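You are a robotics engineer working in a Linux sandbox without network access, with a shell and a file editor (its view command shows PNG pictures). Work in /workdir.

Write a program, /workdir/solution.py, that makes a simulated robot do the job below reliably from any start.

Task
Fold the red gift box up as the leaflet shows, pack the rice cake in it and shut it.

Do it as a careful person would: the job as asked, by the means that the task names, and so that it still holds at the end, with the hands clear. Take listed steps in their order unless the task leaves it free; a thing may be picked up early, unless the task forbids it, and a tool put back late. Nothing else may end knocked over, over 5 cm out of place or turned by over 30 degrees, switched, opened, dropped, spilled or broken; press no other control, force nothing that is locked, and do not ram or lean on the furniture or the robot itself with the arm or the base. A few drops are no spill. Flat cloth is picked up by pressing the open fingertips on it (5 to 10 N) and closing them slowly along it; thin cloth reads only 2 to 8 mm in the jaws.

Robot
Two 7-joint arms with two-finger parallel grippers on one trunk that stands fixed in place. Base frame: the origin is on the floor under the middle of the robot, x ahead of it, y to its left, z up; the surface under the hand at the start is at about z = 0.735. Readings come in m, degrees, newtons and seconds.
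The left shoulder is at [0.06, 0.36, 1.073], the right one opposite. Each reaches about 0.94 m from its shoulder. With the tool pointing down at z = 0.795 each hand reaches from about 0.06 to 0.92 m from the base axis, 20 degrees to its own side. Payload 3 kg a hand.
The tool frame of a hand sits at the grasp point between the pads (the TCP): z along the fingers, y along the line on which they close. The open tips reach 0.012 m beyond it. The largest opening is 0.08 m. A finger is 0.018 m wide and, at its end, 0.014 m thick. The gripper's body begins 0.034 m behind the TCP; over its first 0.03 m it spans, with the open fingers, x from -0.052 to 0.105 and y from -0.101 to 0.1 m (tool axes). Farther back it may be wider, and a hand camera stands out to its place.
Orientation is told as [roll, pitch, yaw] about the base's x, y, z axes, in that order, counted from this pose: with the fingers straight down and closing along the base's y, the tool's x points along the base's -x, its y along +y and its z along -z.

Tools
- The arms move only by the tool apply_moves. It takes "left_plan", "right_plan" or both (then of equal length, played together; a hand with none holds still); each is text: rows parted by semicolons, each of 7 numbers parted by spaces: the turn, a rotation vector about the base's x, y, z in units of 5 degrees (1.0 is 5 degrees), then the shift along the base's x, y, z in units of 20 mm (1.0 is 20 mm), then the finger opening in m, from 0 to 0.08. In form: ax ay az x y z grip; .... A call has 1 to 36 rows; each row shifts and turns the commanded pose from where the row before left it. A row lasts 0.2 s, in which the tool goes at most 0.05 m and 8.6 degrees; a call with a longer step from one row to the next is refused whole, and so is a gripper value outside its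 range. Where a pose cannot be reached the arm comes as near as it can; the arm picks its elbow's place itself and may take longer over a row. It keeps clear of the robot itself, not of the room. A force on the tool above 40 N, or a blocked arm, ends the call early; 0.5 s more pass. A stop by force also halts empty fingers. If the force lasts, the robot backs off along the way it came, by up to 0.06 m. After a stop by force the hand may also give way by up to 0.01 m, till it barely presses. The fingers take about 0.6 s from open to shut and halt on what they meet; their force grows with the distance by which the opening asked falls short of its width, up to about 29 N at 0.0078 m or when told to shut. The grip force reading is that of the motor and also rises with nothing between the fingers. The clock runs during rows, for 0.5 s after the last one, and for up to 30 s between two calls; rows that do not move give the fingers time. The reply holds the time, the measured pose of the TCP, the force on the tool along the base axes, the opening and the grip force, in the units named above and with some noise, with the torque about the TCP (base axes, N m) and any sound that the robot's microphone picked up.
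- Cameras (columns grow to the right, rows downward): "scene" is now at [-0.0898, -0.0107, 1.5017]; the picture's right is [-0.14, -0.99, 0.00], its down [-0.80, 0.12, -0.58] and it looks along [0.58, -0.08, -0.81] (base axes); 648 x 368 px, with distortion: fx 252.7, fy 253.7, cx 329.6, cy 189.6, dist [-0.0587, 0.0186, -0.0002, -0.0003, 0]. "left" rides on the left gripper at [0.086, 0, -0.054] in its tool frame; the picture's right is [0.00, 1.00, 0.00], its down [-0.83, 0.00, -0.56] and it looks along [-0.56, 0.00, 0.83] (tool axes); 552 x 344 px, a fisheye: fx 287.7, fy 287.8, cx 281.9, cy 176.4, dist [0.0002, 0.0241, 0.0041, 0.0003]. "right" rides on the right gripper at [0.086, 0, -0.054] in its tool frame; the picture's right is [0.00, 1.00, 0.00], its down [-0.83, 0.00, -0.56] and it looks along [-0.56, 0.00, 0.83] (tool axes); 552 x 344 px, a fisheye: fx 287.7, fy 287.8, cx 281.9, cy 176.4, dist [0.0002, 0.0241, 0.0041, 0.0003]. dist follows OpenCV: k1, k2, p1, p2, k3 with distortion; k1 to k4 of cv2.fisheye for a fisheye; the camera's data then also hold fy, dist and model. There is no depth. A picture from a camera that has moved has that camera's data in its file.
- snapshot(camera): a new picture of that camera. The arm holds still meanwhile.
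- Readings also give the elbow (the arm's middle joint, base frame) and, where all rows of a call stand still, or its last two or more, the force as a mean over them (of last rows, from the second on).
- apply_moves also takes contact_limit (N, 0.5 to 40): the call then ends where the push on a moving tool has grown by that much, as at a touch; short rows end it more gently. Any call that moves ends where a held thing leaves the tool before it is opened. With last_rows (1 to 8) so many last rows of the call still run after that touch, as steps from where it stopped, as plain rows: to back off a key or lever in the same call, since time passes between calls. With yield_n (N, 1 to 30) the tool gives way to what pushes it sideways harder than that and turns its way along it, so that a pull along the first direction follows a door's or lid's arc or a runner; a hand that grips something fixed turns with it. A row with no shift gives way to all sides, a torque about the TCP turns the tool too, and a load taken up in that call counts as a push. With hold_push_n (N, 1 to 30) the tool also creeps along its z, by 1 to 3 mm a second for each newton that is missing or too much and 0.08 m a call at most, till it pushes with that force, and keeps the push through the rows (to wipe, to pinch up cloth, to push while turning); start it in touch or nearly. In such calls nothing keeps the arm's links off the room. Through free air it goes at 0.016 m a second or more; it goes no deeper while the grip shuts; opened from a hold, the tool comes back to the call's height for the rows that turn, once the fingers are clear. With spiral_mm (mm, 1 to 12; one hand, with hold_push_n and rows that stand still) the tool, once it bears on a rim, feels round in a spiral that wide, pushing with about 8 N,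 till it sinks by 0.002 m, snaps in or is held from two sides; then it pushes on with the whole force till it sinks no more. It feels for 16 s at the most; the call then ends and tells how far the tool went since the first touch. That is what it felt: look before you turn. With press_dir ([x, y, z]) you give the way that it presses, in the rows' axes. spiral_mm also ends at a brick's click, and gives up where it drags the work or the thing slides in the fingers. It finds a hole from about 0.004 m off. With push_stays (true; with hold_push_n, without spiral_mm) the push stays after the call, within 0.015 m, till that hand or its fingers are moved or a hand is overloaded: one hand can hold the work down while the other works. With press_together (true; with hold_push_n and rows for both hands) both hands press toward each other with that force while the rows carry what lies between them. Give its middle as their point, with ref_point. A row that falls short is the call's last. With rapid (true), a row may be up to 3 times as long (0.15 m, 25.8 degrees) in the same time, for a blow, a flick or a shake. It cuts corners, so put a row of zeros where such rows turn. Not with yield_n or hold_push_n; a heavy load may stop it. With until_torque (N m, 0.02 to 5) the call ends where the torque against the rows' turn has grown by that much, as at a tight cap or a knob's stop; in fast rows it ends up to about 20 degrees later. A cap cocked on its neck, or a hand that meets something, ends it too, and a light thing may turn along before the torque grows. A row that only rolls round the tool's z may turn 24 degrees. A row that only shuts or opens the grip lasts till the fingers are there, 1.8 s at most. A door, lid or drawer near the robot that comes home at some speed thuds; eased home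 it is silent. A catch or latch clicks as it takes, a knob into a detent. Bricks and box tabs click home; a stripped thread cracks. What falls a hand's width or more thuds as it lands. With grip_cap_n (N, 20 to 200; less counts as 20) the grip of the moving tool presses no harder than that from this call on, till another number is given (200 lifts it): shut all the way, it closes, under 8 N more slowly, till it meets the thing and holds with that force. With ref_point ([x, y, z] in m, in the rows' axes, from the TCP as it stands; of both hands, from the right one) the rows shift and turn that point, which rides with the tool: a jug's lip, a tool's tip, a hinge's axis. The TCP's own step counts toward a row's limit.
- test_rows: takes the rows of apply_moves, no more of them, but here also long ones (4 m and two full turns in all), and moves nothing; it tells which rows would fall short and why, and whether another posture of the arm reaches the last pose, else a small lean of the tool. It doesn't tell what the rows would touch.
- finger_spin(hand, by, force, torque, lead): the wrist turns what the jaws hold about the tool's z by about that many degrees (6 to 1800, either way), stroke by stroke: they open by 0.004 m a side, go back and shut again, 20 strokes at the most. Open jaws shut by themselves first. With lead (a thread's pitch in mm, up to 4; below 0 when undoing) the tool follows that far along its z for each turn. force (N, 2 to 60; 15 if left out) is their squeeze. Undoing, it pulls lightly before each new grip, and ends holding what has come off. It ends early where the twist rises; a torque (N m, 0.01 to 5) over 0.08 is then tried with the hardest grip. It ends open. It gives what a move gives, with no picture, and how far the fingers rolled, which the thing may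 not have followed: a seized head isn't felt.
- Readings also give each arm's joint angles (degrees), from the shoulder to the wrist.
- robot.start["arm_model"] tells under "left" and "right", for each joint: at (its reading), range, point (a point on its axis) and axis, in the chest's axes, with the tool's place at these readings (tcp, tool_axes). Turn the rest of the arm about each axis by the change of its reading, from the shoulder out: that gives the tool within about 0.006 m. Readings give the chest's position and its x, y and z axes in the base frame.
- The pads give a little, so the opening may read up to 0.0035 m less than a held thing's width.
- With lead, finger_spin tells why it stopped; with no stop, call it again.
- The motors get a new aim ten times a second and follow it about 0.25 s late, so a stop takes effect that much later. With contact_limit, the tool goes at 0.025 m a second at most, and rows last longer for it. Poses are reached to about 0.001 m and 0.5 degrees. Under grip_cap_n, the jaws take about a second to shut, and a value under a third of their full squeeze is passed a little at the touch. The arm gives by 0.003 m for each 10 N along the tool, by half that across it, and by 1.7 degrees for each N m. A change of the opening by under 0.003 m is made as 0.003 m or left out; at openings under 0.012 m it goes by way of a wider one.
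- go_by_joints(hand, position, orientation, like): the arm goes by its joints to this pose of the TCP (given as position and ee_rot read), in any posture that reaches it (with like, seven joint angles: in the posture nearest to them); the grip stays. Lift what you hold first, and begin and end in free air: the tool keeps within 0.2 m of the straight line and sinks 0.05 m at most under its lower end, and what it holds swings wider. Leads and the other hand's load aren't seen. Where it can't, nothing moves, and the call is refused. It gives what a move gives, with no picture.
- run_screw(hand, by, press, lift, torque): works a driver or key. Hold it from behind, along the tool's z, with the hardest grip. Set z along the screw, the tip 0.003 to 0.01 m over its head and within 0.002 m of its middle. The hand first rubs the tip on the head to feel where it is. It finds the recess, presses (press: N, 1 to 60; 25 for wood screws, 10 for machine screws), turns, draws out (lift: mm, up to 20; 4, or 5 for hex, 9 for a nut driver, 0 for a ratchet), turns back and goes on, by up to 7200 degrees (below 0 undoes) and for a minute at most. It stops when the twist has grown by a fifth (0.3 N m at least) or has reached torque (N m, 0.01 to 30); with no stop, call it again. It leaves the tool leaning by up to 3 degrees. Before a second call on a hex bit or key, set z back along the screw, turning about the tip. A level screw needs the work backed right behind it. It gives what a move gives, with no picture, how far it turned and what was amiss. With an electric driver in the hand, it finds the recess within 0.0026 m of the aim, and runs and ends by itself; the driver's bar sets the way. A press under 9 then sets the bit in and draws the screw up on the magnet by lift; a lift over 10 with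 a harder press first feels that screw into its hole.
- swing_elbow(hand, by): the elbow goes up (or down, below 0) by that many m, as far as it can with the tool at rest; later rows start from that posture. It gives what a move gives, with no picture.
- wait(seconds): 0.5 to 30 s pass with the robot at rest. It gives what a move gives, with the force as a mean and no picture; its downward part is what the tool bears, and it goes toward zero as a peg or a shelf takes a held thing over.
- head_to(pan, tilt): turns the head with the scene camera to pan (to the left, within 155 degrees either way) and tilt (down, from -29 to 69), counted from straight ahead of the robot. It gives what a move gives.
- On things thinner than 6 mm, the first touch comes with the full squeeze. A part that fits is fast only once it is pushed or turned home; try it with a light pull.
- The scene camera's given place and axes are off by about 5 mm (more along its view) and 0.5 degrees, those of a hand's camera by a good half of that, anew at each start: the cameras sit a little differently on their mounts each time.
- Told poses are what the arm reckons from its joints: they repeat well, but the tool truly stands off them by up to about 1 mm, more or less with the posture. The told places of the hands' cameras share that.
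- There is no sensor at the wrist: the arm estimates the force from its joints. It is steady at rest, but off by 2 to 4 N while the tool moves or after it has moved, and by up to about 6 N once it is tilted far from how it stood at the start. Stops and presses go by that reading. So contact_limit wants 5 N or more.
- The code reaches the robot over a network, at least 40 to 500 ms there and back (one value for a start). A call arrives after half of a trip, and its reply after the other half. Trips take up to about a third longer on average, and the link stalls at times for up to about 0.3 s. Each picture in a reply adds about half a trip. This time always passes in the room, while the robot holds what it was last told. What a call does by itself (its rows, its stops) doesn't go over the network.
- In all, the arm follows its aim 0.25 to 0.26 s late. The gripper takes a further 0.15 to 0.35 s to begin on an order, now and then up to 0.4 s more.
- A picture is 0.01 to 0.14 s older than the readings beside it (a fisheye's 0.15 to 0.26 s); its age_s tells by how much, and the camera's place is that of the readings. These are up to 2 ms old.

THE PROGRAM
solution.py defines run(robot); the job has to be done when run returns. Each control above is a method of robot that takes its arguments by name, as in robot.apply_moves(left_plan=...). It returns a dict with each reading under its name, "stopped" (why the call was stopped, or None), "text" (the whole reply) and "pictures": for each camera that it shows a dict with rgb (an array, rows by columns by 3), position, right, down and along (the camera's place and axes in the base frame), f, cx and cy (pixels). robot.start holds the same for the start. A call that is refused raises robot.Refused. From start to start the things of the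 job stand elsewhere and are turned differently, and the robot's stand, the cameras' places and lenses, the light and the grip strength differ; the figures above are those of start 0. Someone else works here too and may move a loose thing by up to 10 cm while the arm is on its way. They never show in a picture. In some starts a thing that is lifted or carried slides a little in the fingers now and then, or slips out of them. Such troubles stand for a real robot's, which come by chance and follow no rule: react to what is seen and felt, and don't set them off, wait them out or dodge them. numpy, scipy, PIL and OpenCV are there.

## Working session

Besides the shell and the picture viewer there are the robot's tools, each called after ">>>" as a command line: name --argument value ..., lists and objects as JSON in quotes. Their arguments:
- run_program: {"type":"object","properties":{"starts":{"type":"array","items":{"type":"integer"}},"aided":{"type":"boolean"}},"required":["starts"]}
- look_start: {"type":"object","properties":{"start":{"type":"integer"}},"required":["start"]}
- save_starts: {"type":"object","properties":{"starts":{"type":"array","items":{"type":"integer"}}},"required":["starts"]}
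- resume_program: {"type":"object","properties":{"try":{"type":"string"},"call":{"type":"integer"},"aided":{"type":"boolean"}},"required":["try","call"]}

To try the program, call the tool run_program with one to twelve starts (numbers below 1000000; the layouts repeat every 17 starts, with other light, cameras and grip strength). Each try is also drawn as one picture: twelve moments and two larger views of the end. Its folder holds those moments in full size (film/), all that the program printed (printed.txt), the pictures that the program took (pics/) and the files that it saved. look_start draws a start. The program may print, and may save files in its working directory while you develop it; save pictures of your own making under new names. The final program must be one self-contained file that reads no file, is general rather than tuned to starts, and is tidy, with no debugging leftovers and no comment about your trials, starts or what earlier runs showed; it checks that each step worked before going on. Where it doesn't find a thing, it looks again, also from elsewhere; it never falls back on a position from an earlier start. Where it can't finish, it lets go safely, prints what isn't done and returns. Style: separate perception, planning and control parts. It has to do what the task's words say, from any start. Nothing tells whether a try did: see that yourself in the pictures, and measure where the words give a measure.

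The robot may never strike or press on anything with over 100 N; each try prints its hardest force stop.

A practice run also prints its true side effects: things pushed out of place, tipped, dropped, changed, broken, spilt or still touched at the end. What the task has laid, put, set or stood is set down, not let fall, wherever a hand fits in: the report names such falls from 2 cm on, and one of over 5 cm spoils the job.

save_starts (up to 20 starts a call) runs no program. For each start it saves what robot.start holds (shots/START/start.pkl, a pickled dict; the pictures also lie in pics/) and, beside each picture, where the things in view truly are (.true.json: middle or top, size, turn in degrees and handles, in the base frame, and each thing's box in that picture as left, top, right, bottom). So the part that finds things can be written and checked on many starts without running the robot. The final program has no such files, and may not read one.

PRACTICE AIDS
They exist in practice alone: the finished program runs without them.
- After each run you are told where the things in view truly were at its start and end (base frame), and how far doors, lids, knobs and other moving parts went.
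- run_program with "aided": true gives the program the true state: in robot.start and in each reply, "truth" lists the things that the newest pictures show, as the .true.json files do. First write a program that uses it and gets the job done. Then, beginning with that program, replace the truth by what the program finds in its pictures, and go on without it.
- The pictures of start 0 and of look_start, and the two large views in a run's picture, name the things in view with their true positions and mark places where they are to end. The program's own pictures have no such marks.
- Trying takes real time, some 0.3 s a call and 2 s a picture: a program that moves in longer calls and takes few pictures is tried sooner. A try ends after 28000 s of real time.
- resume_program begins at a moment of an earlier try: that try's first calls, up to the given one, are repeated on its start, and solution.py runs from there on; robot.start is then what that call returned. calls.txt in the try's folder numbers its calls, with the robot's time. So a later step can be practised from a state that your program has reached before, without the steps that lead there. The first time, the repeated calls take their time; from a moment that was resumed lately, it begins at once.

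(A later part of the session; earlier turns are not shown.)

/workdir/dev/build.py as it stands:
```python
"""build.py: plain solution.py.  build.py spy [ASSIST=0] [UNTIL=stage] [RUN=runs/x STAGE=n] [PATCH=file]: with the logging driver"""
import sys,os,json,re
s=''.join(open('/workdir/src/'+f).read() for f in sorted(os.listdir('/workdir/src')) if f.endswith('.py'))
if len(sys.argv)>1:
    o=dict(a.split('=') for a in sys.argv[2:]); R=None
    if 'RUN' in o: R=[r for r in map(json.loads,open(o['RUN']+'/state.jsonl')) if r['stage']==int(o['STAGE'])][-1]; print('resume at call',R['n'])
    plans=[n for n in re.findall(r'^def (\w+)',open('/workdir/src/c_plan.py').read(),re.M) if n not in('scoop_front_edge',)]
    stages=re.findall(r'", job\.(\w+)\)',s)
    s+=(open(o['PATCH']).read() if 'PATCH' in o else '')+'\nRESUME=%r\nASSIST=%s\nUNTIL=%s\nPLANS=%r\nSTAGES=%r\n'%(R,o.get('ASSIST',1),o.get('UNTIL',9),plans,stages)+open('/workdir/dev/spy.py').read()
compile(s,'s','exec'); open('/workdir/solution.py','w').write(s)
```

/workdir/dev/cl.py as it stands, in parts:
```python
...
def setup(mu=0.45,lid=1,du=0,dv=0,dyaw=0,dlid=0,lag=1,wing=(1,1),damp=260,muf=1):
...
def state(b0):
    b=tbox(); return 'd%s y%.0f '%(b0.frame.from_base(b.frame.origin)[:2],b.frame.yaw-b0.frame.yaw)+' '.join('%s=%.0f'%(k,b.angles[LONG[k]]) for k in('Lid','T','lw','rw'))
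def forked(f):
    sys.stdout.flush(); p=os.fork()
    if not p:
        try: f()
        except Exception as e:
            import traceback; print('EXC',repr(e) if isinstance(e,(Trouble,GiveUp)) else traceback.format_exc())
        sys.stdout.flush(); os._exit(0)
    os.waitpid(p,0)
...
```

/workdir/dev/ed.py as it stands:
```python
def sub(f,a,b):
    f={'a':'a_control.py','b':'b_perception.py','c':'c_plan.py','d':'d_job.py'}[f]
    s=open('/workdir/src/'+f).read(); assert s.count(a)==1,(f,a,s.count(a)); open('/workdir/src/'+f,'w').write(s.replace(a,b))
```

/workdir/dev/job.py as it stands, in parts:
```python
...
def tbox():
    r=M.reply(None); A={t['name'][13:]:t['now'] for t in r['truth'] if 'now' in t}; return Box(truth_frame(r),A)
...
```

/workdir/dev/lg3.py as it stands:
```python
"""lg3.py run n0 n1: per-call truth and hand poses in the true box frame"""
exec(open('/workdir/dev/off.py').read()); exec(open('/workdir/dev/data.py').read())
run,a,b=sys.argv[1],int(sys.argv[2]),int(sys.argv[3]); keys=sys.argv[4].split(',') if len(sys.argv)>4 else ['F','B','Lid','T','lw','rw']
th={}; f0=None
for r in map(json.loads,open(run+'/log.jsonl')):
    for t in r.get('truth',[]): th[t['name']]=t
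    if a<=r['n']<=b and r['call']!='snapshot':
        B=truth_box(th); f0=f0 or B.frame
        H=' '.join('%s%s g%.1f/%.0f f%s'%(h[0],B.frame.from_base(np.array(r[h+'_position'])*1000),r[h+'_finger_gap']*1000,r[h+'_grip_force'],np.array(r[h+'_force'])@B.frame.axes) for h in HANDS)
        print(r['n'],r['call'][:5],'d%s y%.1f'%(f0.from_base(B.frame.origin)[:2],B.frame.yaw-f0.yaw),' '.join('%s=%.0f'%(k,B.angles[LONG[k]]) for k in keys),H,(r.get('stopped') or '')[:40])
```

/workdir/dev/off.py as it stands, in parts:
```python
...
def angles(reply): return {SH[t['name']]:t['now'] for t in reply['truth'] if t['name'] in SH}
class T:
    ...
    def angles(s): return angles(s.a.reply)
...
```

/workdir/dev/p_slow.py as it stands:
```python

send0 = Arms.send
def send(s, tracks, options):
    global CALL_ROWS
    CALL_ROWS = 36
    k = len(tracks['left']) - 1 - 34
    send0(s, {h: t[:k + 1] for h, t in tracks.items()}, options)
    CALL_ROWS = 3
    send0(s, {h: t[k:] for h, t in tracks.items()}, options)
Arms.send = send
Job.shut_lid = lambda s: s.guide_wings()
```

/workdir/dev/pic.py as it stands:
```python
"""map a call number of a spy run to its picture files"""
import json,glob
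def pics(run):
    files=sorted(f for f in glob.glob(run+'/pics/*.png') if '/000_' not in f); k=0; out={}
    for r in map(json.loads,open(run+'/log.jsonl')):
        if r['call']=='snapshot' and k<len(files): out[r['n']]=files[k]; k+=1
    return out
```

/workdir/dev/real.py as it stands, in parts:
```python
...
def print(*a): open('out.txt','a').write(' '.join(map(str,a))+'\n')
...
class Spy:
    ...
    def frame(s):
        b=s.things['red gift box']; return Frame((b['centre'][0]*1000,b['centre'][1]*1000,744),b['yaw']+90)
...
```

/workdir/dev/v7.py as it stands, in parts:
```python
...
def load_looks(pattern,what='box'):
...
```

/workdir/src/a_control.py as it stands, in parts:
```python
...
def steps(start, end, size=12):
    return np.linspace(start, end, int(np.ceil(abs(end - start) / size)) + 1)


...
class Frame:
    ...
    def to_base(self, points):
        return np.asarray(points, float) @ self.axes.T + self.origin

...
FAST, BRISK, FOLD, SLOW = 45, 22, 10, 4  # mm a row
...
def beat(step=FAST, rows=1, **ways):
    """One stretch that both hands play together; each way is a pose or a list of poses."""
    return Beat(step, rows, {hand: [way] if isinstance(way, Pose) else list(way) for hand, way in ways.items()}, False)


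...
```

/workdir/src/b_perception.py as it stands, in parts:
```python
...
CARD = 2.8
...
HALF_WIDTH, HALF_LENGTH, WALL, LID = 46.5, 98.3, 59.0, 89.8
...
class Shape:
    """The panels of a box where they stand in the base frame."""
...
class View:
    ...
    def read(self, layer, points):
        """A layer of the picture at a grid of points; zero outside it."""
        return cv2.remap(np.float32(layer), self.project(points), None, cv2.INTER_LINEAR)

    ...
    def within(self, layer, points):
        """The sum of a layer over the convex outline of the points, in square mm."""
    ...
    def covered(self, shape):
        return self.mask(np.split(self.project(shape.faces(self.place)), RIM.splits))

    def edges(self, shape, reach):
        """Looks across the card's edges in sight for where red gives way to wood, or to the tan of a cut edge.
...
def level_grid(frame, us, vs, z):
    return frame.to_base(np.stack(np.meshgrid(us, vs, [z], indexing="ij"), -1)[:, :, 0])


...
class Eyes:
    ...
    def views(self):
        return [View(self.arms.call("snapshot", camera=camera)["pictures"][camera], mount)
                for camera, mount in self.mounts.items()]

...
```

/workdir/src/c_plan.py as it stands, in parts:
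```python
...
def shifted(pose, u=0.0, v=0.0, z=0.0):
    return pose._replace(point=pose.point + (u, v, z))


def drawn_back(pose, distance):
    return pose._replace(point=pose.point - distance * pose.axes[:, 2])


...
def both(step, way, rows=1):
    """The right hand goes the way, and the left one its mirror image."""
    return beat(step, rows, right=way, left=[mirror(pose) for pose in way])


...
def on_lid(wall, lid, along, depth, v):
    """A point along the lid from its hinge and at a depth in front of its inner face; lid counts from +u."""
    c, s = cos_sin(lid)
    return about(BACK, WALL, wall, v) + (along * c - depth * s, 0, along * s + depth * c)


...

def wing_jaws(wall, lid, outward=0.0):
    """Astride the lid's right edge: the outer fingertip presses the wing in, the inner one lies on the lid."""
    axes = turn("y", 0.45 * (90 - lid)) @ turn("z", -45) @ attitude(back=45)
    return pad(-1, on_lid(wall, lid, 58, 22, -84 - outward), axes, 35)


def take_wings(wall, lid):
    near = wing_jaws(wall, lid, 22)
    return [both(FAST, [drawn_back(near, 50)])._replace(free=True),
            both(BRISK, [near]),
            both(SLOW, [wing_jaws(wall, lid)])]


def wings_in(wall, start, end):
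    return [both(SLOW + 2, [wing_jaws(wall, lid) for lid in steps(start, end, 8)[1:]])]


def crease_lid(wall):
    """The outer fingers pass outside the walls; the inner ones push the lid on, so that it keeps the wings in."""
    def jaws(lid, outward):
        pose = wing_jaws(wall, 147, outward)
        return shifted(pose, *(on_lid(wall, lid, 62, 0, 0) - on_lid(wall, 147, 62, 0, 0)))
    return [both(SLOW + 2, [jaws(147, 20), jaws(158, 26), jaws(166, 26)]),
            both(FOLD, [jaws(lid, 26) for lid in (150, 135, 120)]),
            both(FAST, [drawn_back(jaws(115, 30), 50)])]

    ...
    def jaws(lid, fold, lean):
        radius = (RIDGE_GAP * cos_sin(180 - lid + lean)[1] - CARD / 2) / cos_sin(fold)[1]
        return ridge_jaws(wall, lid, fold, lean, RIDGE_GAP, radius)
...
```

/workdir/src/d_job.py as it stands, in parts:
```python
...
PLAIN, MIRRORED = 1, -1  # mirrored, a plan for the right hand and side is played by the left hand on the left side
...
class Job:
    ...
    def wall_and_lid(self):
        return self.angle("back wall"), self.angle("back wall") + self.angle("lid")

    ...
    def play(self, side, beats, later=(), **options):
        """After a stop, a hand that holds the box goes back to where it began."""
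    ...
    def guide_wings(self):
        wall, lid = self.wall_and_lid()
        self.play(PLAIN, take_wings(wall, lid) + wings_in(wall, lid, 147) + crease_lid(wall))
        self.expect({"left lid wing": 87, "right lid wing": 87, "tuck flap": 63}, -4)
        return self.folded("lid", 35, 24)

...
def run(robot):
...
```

```bash
cd /workdir; export OMP_NUM_THREADS=1 OPENBLAS_NUM_THREADS=1; python3 - <<'EOF'
exec(open('/workdir/dev/ed.py').read())
sub('c','''def wing_jaws(wall, lid, outward=0.0):''','''WING_RADIUS, WINGS_IN = 69, 153  # the nearer the hinge the lid is pushed, the sooner the box slides away


def wing_jaws(wall, lid, outward=0.0):''')
sub('c',"on_lid(wall, lid, 58, 22, -84 - outward)","on_lid(wall, lid, WING_RADIUS, 22, -84 - outward)")
sub('c','''    near = wing_jaws(wall, lid, 22)
    return [both(FAST, [drawn_back(near, 50)])._replace(free=True),
            both(BRISK, [near]),
            both(SLOW, [wing_jaws(wall, lid)])]


def wings_in(wall, start, end):
    return [both(SLOW + 2, [wing_jaws(wall, lid) for lid in steps(start, end, 8)[1:]])]
''','''    """The hands pause where they turn, since a corner that is cut would lead them against the lid's edges."""
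    near = wing_jaws(wall, lid - 5, 22)
    return [both(FAST, [drawn_back(near, 50)])._replace(free=True), beat(rows=2),
            both(BRISK, [near]), beat(),
            both(SLOW, [wing_jaws(wall, lid)])]


def wings_in(wall, start):
    return [both(SLOW + 2, [wing_jaws(wall, lid) for lid in steps(start, WINGS_IN, 8)[1:]])]
''')
sub('c','''        pose = wing_jaws(wall, 147, outward)
        return shifted(pose, *(on_lid(wall, lid, 62, 0, 0) - on_lid(wall, 147, 62, 0, 0)))
    return [both(SLOW + 2, [jaws(147, 20), jaws(158, 26), jaws(166, 26)]),
            both(FOLD, [jaws(lid, 26) for lid in (150, 135, 120)]),
            both(FAST, [drawn_back(jaws(115, 30), 50)])]''','''        swing = on_lid(wall, lid, WING_RADIUS + 4, 0, 0) - on_lid(wall, WINGS_IN, WING_RADIUS + 4, 0, 0)
        return shifted(wing_jaws(wall, WINGS_IN, outward), *swing)
    return [both(SLOW + 2, [jaws(WINGS_IN, 20), jaws(159, 25), jaws(166, 25)]), beat(rows=2),
            both(FOLD, [jaws(lid, 25) for lid in (150, 135, 120)]),
            both(FAST, [drawn_back(jaws(115, 30), 50)])]''')
sub('d',"wings_in(wall, lid, 147)","wings_in(wall, lid)")
EOF
cat > /tmp/v1.py <<'EOF'
def touched(): return ' '.join('%s=%.0f'%kv for kv in sorted(ACC.items()) if kv[0][0]=='!' or kv[1]>0.8 and re.search('[LR](tip|sha|bod|bla|cam|sta|l7)',kv[0]) and not re.search(r'tip./(Lid|lw|rw)|Lid/.tip',kv[0]) or 'cake' in kv[0] and 'floor' not in kv[0])
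PH=[dict(mu=.35,lid=1.3,wing=(.6,.6),muf=.6),dict(mu=.25,lid=2,wing=(.6,.6),muf=.5)]
for e in(dict(),dict(dlid=6),dict(dlid=-6),dict(dv=4),dict(dyaw=2),dict(du=4),dict(du=-4,dlid=4,dyaw=1)):
  for c in PH:
    def f():
        setup(**c,**e); b0=tbox(); w,l=job.wall_and_lid(); out=[]
        job.play(PLAIN,take_wings(w,l)+wings_in(w,l)); out.append(state(b0)+' '+touched())
        job.play(PLAIN,crease_lid(w)); out.append(state(b0)+' '+touched()); print(e,' | '.join(out))
    forked(f)
EOF
python3 dev/cl.py 2 /tmp/v1.py; sed -i 's/- 34$/- 36/' dev/p_slow.py; python3 dev/build.py spy ASSIST=0 RUN=runs/092_start631 STAGE=8 PATCH=dev/p_slow.py
```

```text
{} d[0. 0.] y-0 Lid=65 T=64 lw=107 rw=107  | d[1. 0.] y0 Lid=43 T=64 lw=87 rw=87 
{} d[0. 0.] y-0 Lid=63 T=64 lw=108 rw=108  | d[-5. -0.] y0 Lid=40 T=64 lw=87 rw=87 
{'dlid': 6} d[0. 0.] y-0 Lid=64 T=64 lw=107 rw=107  | d[0. 0.] y-0 Lid=43 T=64 lw=87 rw=87 
{'dlid': 6} d[-0.  0.] y0 Lid=63 T=64 lw=109 rw=108  | d[-5. -0.] y0 Lid=40 T=64 lw=87 rw=87 
{'dlid': -6} d[0. 0.] y-0 Lid=64 T=64 lw=107 rw=107  | d[0. 0.] y-0 Lid=43 T=64 lw=87 rw=87 
{'dlid': -6} d[0. 0.] y-0 Lid=63 T=64 lw=108 rw=108  | d[-5. -0.] y0 Lid=40 T=64 lw=87 rw=87 
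{'dv': 4} d[1. 2.] y0 Lid=65 T=64 lw=100 rw=113  | d[1. 1.] y0 Lid=43 T=64 lw=87 rw=87 
{'dv': 4} d[0. 2.] y0 Lid=63 T=64 lw=104 rw=112  | d[-5.  1.] y0 Lid=40 T=64 lw=87 rw=87 
{'dyaw': 2} d[0. 0.] y0 Lid=63 T=64 lw=105 rw=108  | d[-2.  7.] y1 Lid=42 T=64 lw=87 rw=87 Ltip+/lo=1
{'dyaw': 2} d[-0.  0.] y0 Lid=63 T=64 lw=106 rw=108  | d[-7. 10.] y1 Lid=38 T=64 lw=86 rw=86 Ltip+/lt=4
{'du': 4} d[0. 0.] y-0 Lid=62 T=64 lw=110 rw=110  | d[-0.  0.] y0 Lid=42 T=64 lw=87 rw=87 
{'du': 4} d[-0.  0.] y-0 Lid=61 T=64 lw=110 rw=110  | d[-9. -0.] y0 Lid=39 T=64 lw=86 rw=86 
{'du': -4, 'dlid': 4, 'dyaw': 1} d[-1. -1.] y1 Lid=65 T=64 lw=102 rw=106  | d[-1. -0.] y1 Lid=43 T=64 lw=87 rw=87 
{'du': -4, 'dlid': 4, 'dyaw': 1} d[-2. -0.] y1 Lid=64 T=64 lw=105 rw=107  | d[-7. -1.] y1 Lid=41 T=64 lw=87 rw=87 
resume at call 223
```

>>> resume_program --try "runs/092_start631" --call 223 --aided true

```text
start 631: the program ran to its end; ended at 494 s after 16 calls; force stops 0; side effects: none; picture: runs/096_start631/film.png
truly, at the start (base frame, m): red gift box middle [0.37, -0.021, 0.745], turned -90.0 degrees; rice cake middle [0.546, 0.253, 0.765], turned -139.0 degrees; red gift box inside top [0.374, -0.021, 0.747], turned -90.0 degrees; gift box leaflet middle [0.734, -0.019, 0.877], turned -90.0 degrees; red gift box left inner wall middle [0.369, 0.172, 0.745], turned to -0.0 degrees (shut 90.0, open 0.0); red gift box tuck flap middle [0.591, -0.02, 0.745], turned to -0.0 degrees (shut 90.0, open 0.0); red gift box right lid wing middle [0.52, -0.128, 0.745], turned to 0.0 degrees (shut 90.0, open 0.0); red gift box left lid wing middle [0.52, 0.088, 0.745], turned to 0.0 degrees (shut 90.0, open 0.0); red gift box left wall top middle [0.37, 0.14,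 0.745], turned to -0.0 degrees (shut 90.0, open 0.0); gift box work board middle [0.555, -0.02, 0.739], turned -90.0 degrees; red gift box left back ear middle [0.444, 0.095, 0.745], turned to 0.0 degrees (shut 90.0, open 0.0); red gift box lid middle [0.521, -0.02, 0.745], turned to -0.0 degrees (shut 90.0, open 0.0); red gift box left outer wall middle [0.37, 0.107, 0.745], turned to 0.0 degrees (shut 90.0, open 0.0); red gift box right back ear middle [0.445, -0.135, 0.745], turned to 0.0 degrees (shut 90.0, open 0.0); red gift box back wall middle [0.446, -0.02, 0.745], turned to -0.0 degrees (shut 90.0, open 0.0); red gift box left front ear middle [0.295, 0.094, 0.745], turned to -0.0 degrees (shut 90.0, open 0.0)
truly, at the end (base frame, m): red gift box middle [0.448, -0.158, 0.745], turned -93.0 degrees; rice cake middle [0.457, -0.157, 0.769], turned -94.0 degrees; red gift box inside top [0.452, -0.158, 0.747], turned -93.0 degrees; red gift box left lid wing middle [0.455, -0.07, 0.827], turned to 87.4 degrees (shut 90.0, open 0.0); red gift box right lid wing middle [0.445, -0.245, 0.827], turned to 87.4 degrees (shut 90.0, open 0.0); red gift box left wall top middle [0.454, -0.063, 0.805], turned to 81.5 degrees (shut 90.0, open 0.0); red gift box right wall top middle [0.443, -0.253, 0.805], turned to 82.7 degrees (shut 90.0, open 0.0); red gift box left outer wall middle [0.454, -0.059, 0.775], turned to 89.6 degrees (shut 90.0, open 0.0); red gift box left inner wall middle [0.454, -0.066, 0.777], turned to 97.7 degrees (shut 90.0, open 0.0); red gift box right outer wall middle [0.443, -0.256, 0.775], turned to 89.6 degrees (shut 90.0, open 0.0); red gift box right inner wall middle [0.443, -0.249, 0.777], turned to 96.5 degrees (shut 90.0, open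 0.0); red gift box lid middle [0.466, -0.159, 0.84], turned to 36.2 degrees (shut 90.0, open 0.0); red gift box tuck flap middle [0.414, -0.156, 0.871], turned to 62.3 degrees (shut 90.0, open 0.0); gift box work board middle [0.555, -0.02, 0.739], turned -90.0 degrees; red gift box back wall middle [0.494, -0.16, 0.775], turned to 91.3 degrees (shut 90.0, open 0.0); red gift box front wall middle [0.402, -0.155, 0.775], turned to 89.6 degrees (shut 90.0, open 0.0)
truly, parts that move: red gift box left inner wall turns from 90 (shut) to 0 (open) degrees: -0 at the start, -0 to 97.7 on the way, 97.7 at the end; red gift box tuck flap turns from 90 (shut) to 0 (open) degrees: -0 at the start, -0 to 65 on the way, 62.3 at the end; red gift box right lid wing turns from 90 (shut) to 0 (open) degrees: 0 at the start, 0 to 109.5 on the way, 87.4 at the end; red gift box left lid wing turns from 90 (shut) to 0 (open) degrees: 0 at the start, 0 to 118.4 on the way, 87.4 at the end; red gift box left wall top turns from 90 (shut) to 0 (open) degrees: -0 at the start, -0 to 81.5 on the way, 81.5 at the end; red gift box left back ear turns from 90 (shut) to 0 (open) degrees: 0 at the start, 0 to 0 on the way, 0 at the end; red gift box lid turns from 90 (shut) to 0 (open) degrees: -0 at the start, -20.2 to 82.7 on the way, 36.2 at the end; red gift box left outer wall turns from 90 (shut) to 0 (open) degrees: 0 at the start, 0 to 89.6 on the way, 89.6 at the end
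The box is folded, packed and shut.
```

```bash
cd /workdir; python3 dev/lg3.py runs/096_start631 220 256 Lid,T,lw,rw| cut -c1-170; cat runs/096_start631/out.txt | cut -c1-120
```

```text
224 apply d[0. 0.] y0.0 Lid=-16 T=65 lw=97 rw=88 l[ 70.  83. 139.] g35.6/0 f[-3.  6.  2.] r[ 68. -88. 140.] g34.9/0 f[ 3. -1.  3.] 
225 apply d[0. 0.] y-1.0 Lid=-11 T=65 lw=115 rw=106 l[ 61.  77. 138.] g35.6/0 f[-2.  5.  2.] r[ 61. -79. 139.] g35.0/1 f[ 3. -1.  2.] 
226 apply d[0. 0.] y-1.0 Lid=2 T=65 lw=112 rw=105 l[ 43.  77. 136.] g35.6/0 f[-1.  5.  2.] r[ 44. -80. 138.] g35.0/1 f[ 3. -1.  2.] 
227 apply d[-2.  1.] y0.0 Lid=13 T=65 lw=115 rw=106 l[ 30.  75. 131.] g34.7/1 f[-2.  5.  2.] r[ 28. -81. 132.] g34.9/1 f[ 4. -1.  2.] 
228 apply d[-3.  1.] y-1.0 Lid=26 T=65 lw=115 rw=106 l[ 15.  76. 122.] g34.7/0 f[-0.  4.  2.] r[ 15. -80. 123.] g34.9/0 f[ 3. -2.  1.] 
229 apply d[-3.  1.] y-1.0 Lid=40 T=65 lw=116 rw=108 l[  3.  76. 109.] g34.9/1 f[-2.  3.  4.] r[  3. -80. 110.] g34.9/1 f[ 1. -2.  1.] 
230 apply d[-3.  1.] y-1.0 Lid=56 T=65 lw=118 rw=110 l[-6. 75. 95.] g34.9/2 f[-3.  4.  5.] r[ -5. -80.  95.] g34.9/1 f[ 1. -2.  3.] 
231 apply d[-3.  2.] y-1.0 Lid=62 T=65 lw=93 rw=88 l[-7. 86. 88.] g34.9/1 f[-1.  0.  3.] r[ -7. -92.  89.] g34.9/0 f[1. 0. 1.] 
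232 apply d[-3.  3.] y0.0 Lid=68 T=65 lw=88 rw=88 l[-8. 97. 84.] g34.9/2 f[-0. -0.  5.] r[ -11. -106.   84.] g34.9/0 f[ 1. -0.  3.] 
233 apply d[-3.  3.] y0.0 Lid=83 T=62 lw=89 rw=89 l[-11.  98.  74.] g35.1/3 f[ 1. -1.  7.] r[ -14. -107.   73.] g34.9/0 f[1. 0. 2.] 
234 apply d[-3.  3.] y0.0 Lid=59 T=62 lw=88 rw=88 l[-4. 99. 91.] g34.4/0 f[-1.  2.  2.] r[  -7. -107.   92.] g34.9/1 f[ 1. -1.  1.] 
235 apply d[-4.  3.] y0.0 Lid=36 T=62 lw=87 rw=87 l[ 15.  98. 112.] g34.4/0 f[-1.  2.  2.] r[  12. -107.  113.] g34.9/0 f[-0. -0.  1.] 
236 apply d[-4.  3.] y0.0 Lid=36 T=62 lw=87 rw=87 l[ 36. 128. 163.] g34.4/0 f[-2.  2.  1.] r[  31. -137.  165.] g34.9/0 f[2. 0. 0.] 
236 take_wings+wings_in+crease_lid t=492 d[-5.  3.] y1 t0 | F=90 B=91 Lid=36 T=62 lfe=89 lw=87 lo=90 lt=82 li=98 rfe=89 
    look 239 1.2s guess[ 1. -3. -1.] got[ 1.  1. -1.]  
The box is folded, packed and shut.
```

```bash
cd /workdir; export OMP_NUM_THREADS=1 OPENBLAS_NUM_THREADS=1; cat > dev/d1.py <<'EOF'
exec(open('/workdir/dev/v7.py').read().split("if __name__")[0])
L=[x for x in load_looks('0[4-9]*') if x.label=='park~' and x.guess.angles['lid']==90 and x.got and x.true]
print(len(L))
rows=[]
for x in L:
    V=x.views(); b=x.got; t=x.true.angles
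    shut=b._replace(angles={**b.angles,'lid':90,'tuck flap':88})
    mouth = level_grid(b.frame, np.arange(-38, 20, 2), np.arange(-76, 77, 2), WALL + CARD)
    gold=np.median([v.read(v.wood, mouth).mean() for v in V])
    corners = b.frame.to_base([(u * HALF_WIDTH, v * HALF_LENGTH, WALL) for u in (-1, 1) for v in (-1, 1)])
    green=[v.within(v.leaf,corners) for v in V]
    ex=[]
    for v in V:
        up=v.covered(Shape(shut._replace(angles={**shut.angles,'lid':62,'tuck flap':60})))>cv2.dilate(v.covered(Shape(shut)),np.ones((3,3)))
        ex.append(((up&v.card).sum(),up.sum()))
    rows.append((t['lid'],'%s %s n%d true %.0f/%.0f got %.0f gold %.2f green %s up %s'%(x.run[-12:-9],x.s,x.n,t['lid'],t['tuck flap'],b.angles['lid'],gold,np.round(green),' '.join('%d/%d'%e for e in ex)),gold,sum(green),sum(e[0] for e in ex)/sum(e[1] for e in ex),np.median([e[0]/(e[1]+1) for e in ex])))
for r in sorted(rows):
    if r[0]<88: print(r[1],'%.2f %.2f'%r[4:6])
c=np.array([r[2:] for r in rows if r[0]>=88]); np.set_printoptions(precision=2); print(len(c),c.min(0),np.median(c,0),c.max(0))
for r in sorted([r for r in rows if r[0]>=88],key=lambda r:-r[4])[:4]: print(r[1])
EOF
python3 dev/d1.py
```

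```text
48
092 633 n236 true 54/-0 got 91 gold 0.23 green [3637. 1163.    0.] up 0/0 241/1001 609/1628 0.32 0.24
092 633 n245 true 54/3 got 94 gold 0.20 green [3279.  189.    0.] up 0/0 442/1639 632/1686 0.32 0.27
46 [0.31 0.   0.   0.  ] [0.37 0.   0.   0.  ] [0.44 0.   0.38 0.  ]
093 633 n310 true 91/88 got 88 gold 0.36 green [0. 0. 0.] up 1972/3417 0/1 0/1770
091 621 n231 true 91/88 got 93 gold 0.31 green [0. 0. 0.] up 0/0 0/1711 53/1696
091 621 n240 true 92/88 got 93 gold 0.31 green [0. 0. 0.] up 0/0 0/1668 40/1704
091 623 n240 true 92/88 got 92 gold 0.38 green [0. 0. 0.] up 0/0 0/1700 31/1716
```

```bash
cd /workdir && wc -l src/*.py && ls dev runs | head -150
```

```text
  379 src/a_control.py
  491 src/b_perception.py
  697 src/c_plan.py
  559 src/d_job.py
 2126 total
dev:
a.png
a_control_old2.py
a_control_old3.py
a_control_old4.py
b.png
b.sh
build.py
c1.py
c2.py
c3.py
c4.py
c5.py
c6.py
c7.py
c_plan_old.py
c_plan_old2.py
c_plan_old3.py
c_plan_old4.py
c_plan_old5.py
cl.py
d1.py
data.py
e10.py
e11.py
e12.py
e13.py
e14.py
e15.py
e2.py
e3.py
e4.py
e5.py
e6.py
e7.py
e8.py
e9.py
ed.py
g1.py
g2.py
g3.py
g4.py
g5.py
g6.py
g7.py
g8.py
g9.py
g9a.py
go.py
h.sh
h1.py
h2.py
h3.py
h4.py
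h5.py
job.py
k1.py
k2.py
kin.py
kin2.py
kinrobot.py
l7.py
lg.py
lg2.py
lg3.py
lib.py
log.jsonl
lt.py
m1.png
m2.png
model.py
mont.py
o1.py
o1.txt
o2.py
o2.txt
off.py
p1.py
p2.py
p_esc.py
p_lid.py
p_slow.py
pic.py
probe.py
q1.py
q2.py
r1.py
r10.py
r11.py
r12.py
r13.py
r2.py
r3.py
r4.py
r5.py
r6.py
r7.py
r8.py
r9.py
reach.py
real.py
rect.py
replay.py
s1.py
spy.py
src_bak1
src_bak2
src_bak3
src_bak4
src_bak5
src_bak6
src_bak7
src_bak8
st.py
sw.py
sw1.py
sw2.py
sw3.py
sw4.py
sync.py
t.sh
t1.py
t2.py
t3.py
t4.py
t9.sh
v1.py
v2.py
v3.py
v4.py
v5.py
v6.py
v7.py
v8.py
v9.py
w1.py
w2.py
w3.py
w4.py
w5.py
w6.py
wrap.py
x.py
x1.py
x10.py
x11.py
x12.py
x2.py
x3.py
x4.py
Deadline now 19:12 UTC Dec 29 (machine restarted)
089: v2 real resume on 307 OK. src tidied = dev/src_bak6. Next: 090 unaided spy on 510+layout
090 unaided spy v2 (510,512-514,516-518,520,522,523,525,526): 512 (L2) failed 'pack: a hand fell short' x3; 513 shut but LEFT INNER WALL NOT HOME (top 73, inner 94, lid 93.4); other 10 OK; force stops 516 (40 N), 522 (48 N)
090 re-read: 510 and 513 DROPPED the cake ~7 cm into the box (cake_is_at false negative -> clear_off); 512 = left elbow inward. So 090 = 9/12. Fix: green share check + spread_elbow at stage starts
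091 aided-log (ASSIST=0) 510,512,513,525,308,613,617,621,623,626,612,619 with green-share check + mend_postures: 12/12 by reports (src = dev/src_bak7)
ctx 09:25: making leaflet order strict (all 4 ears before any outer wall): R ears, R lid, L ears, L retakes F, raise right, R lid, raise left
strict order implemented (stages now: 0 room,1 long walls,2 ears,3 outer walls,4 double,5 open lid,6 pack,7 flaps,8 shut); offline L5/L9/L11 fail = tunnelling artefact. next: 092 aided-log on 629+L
```

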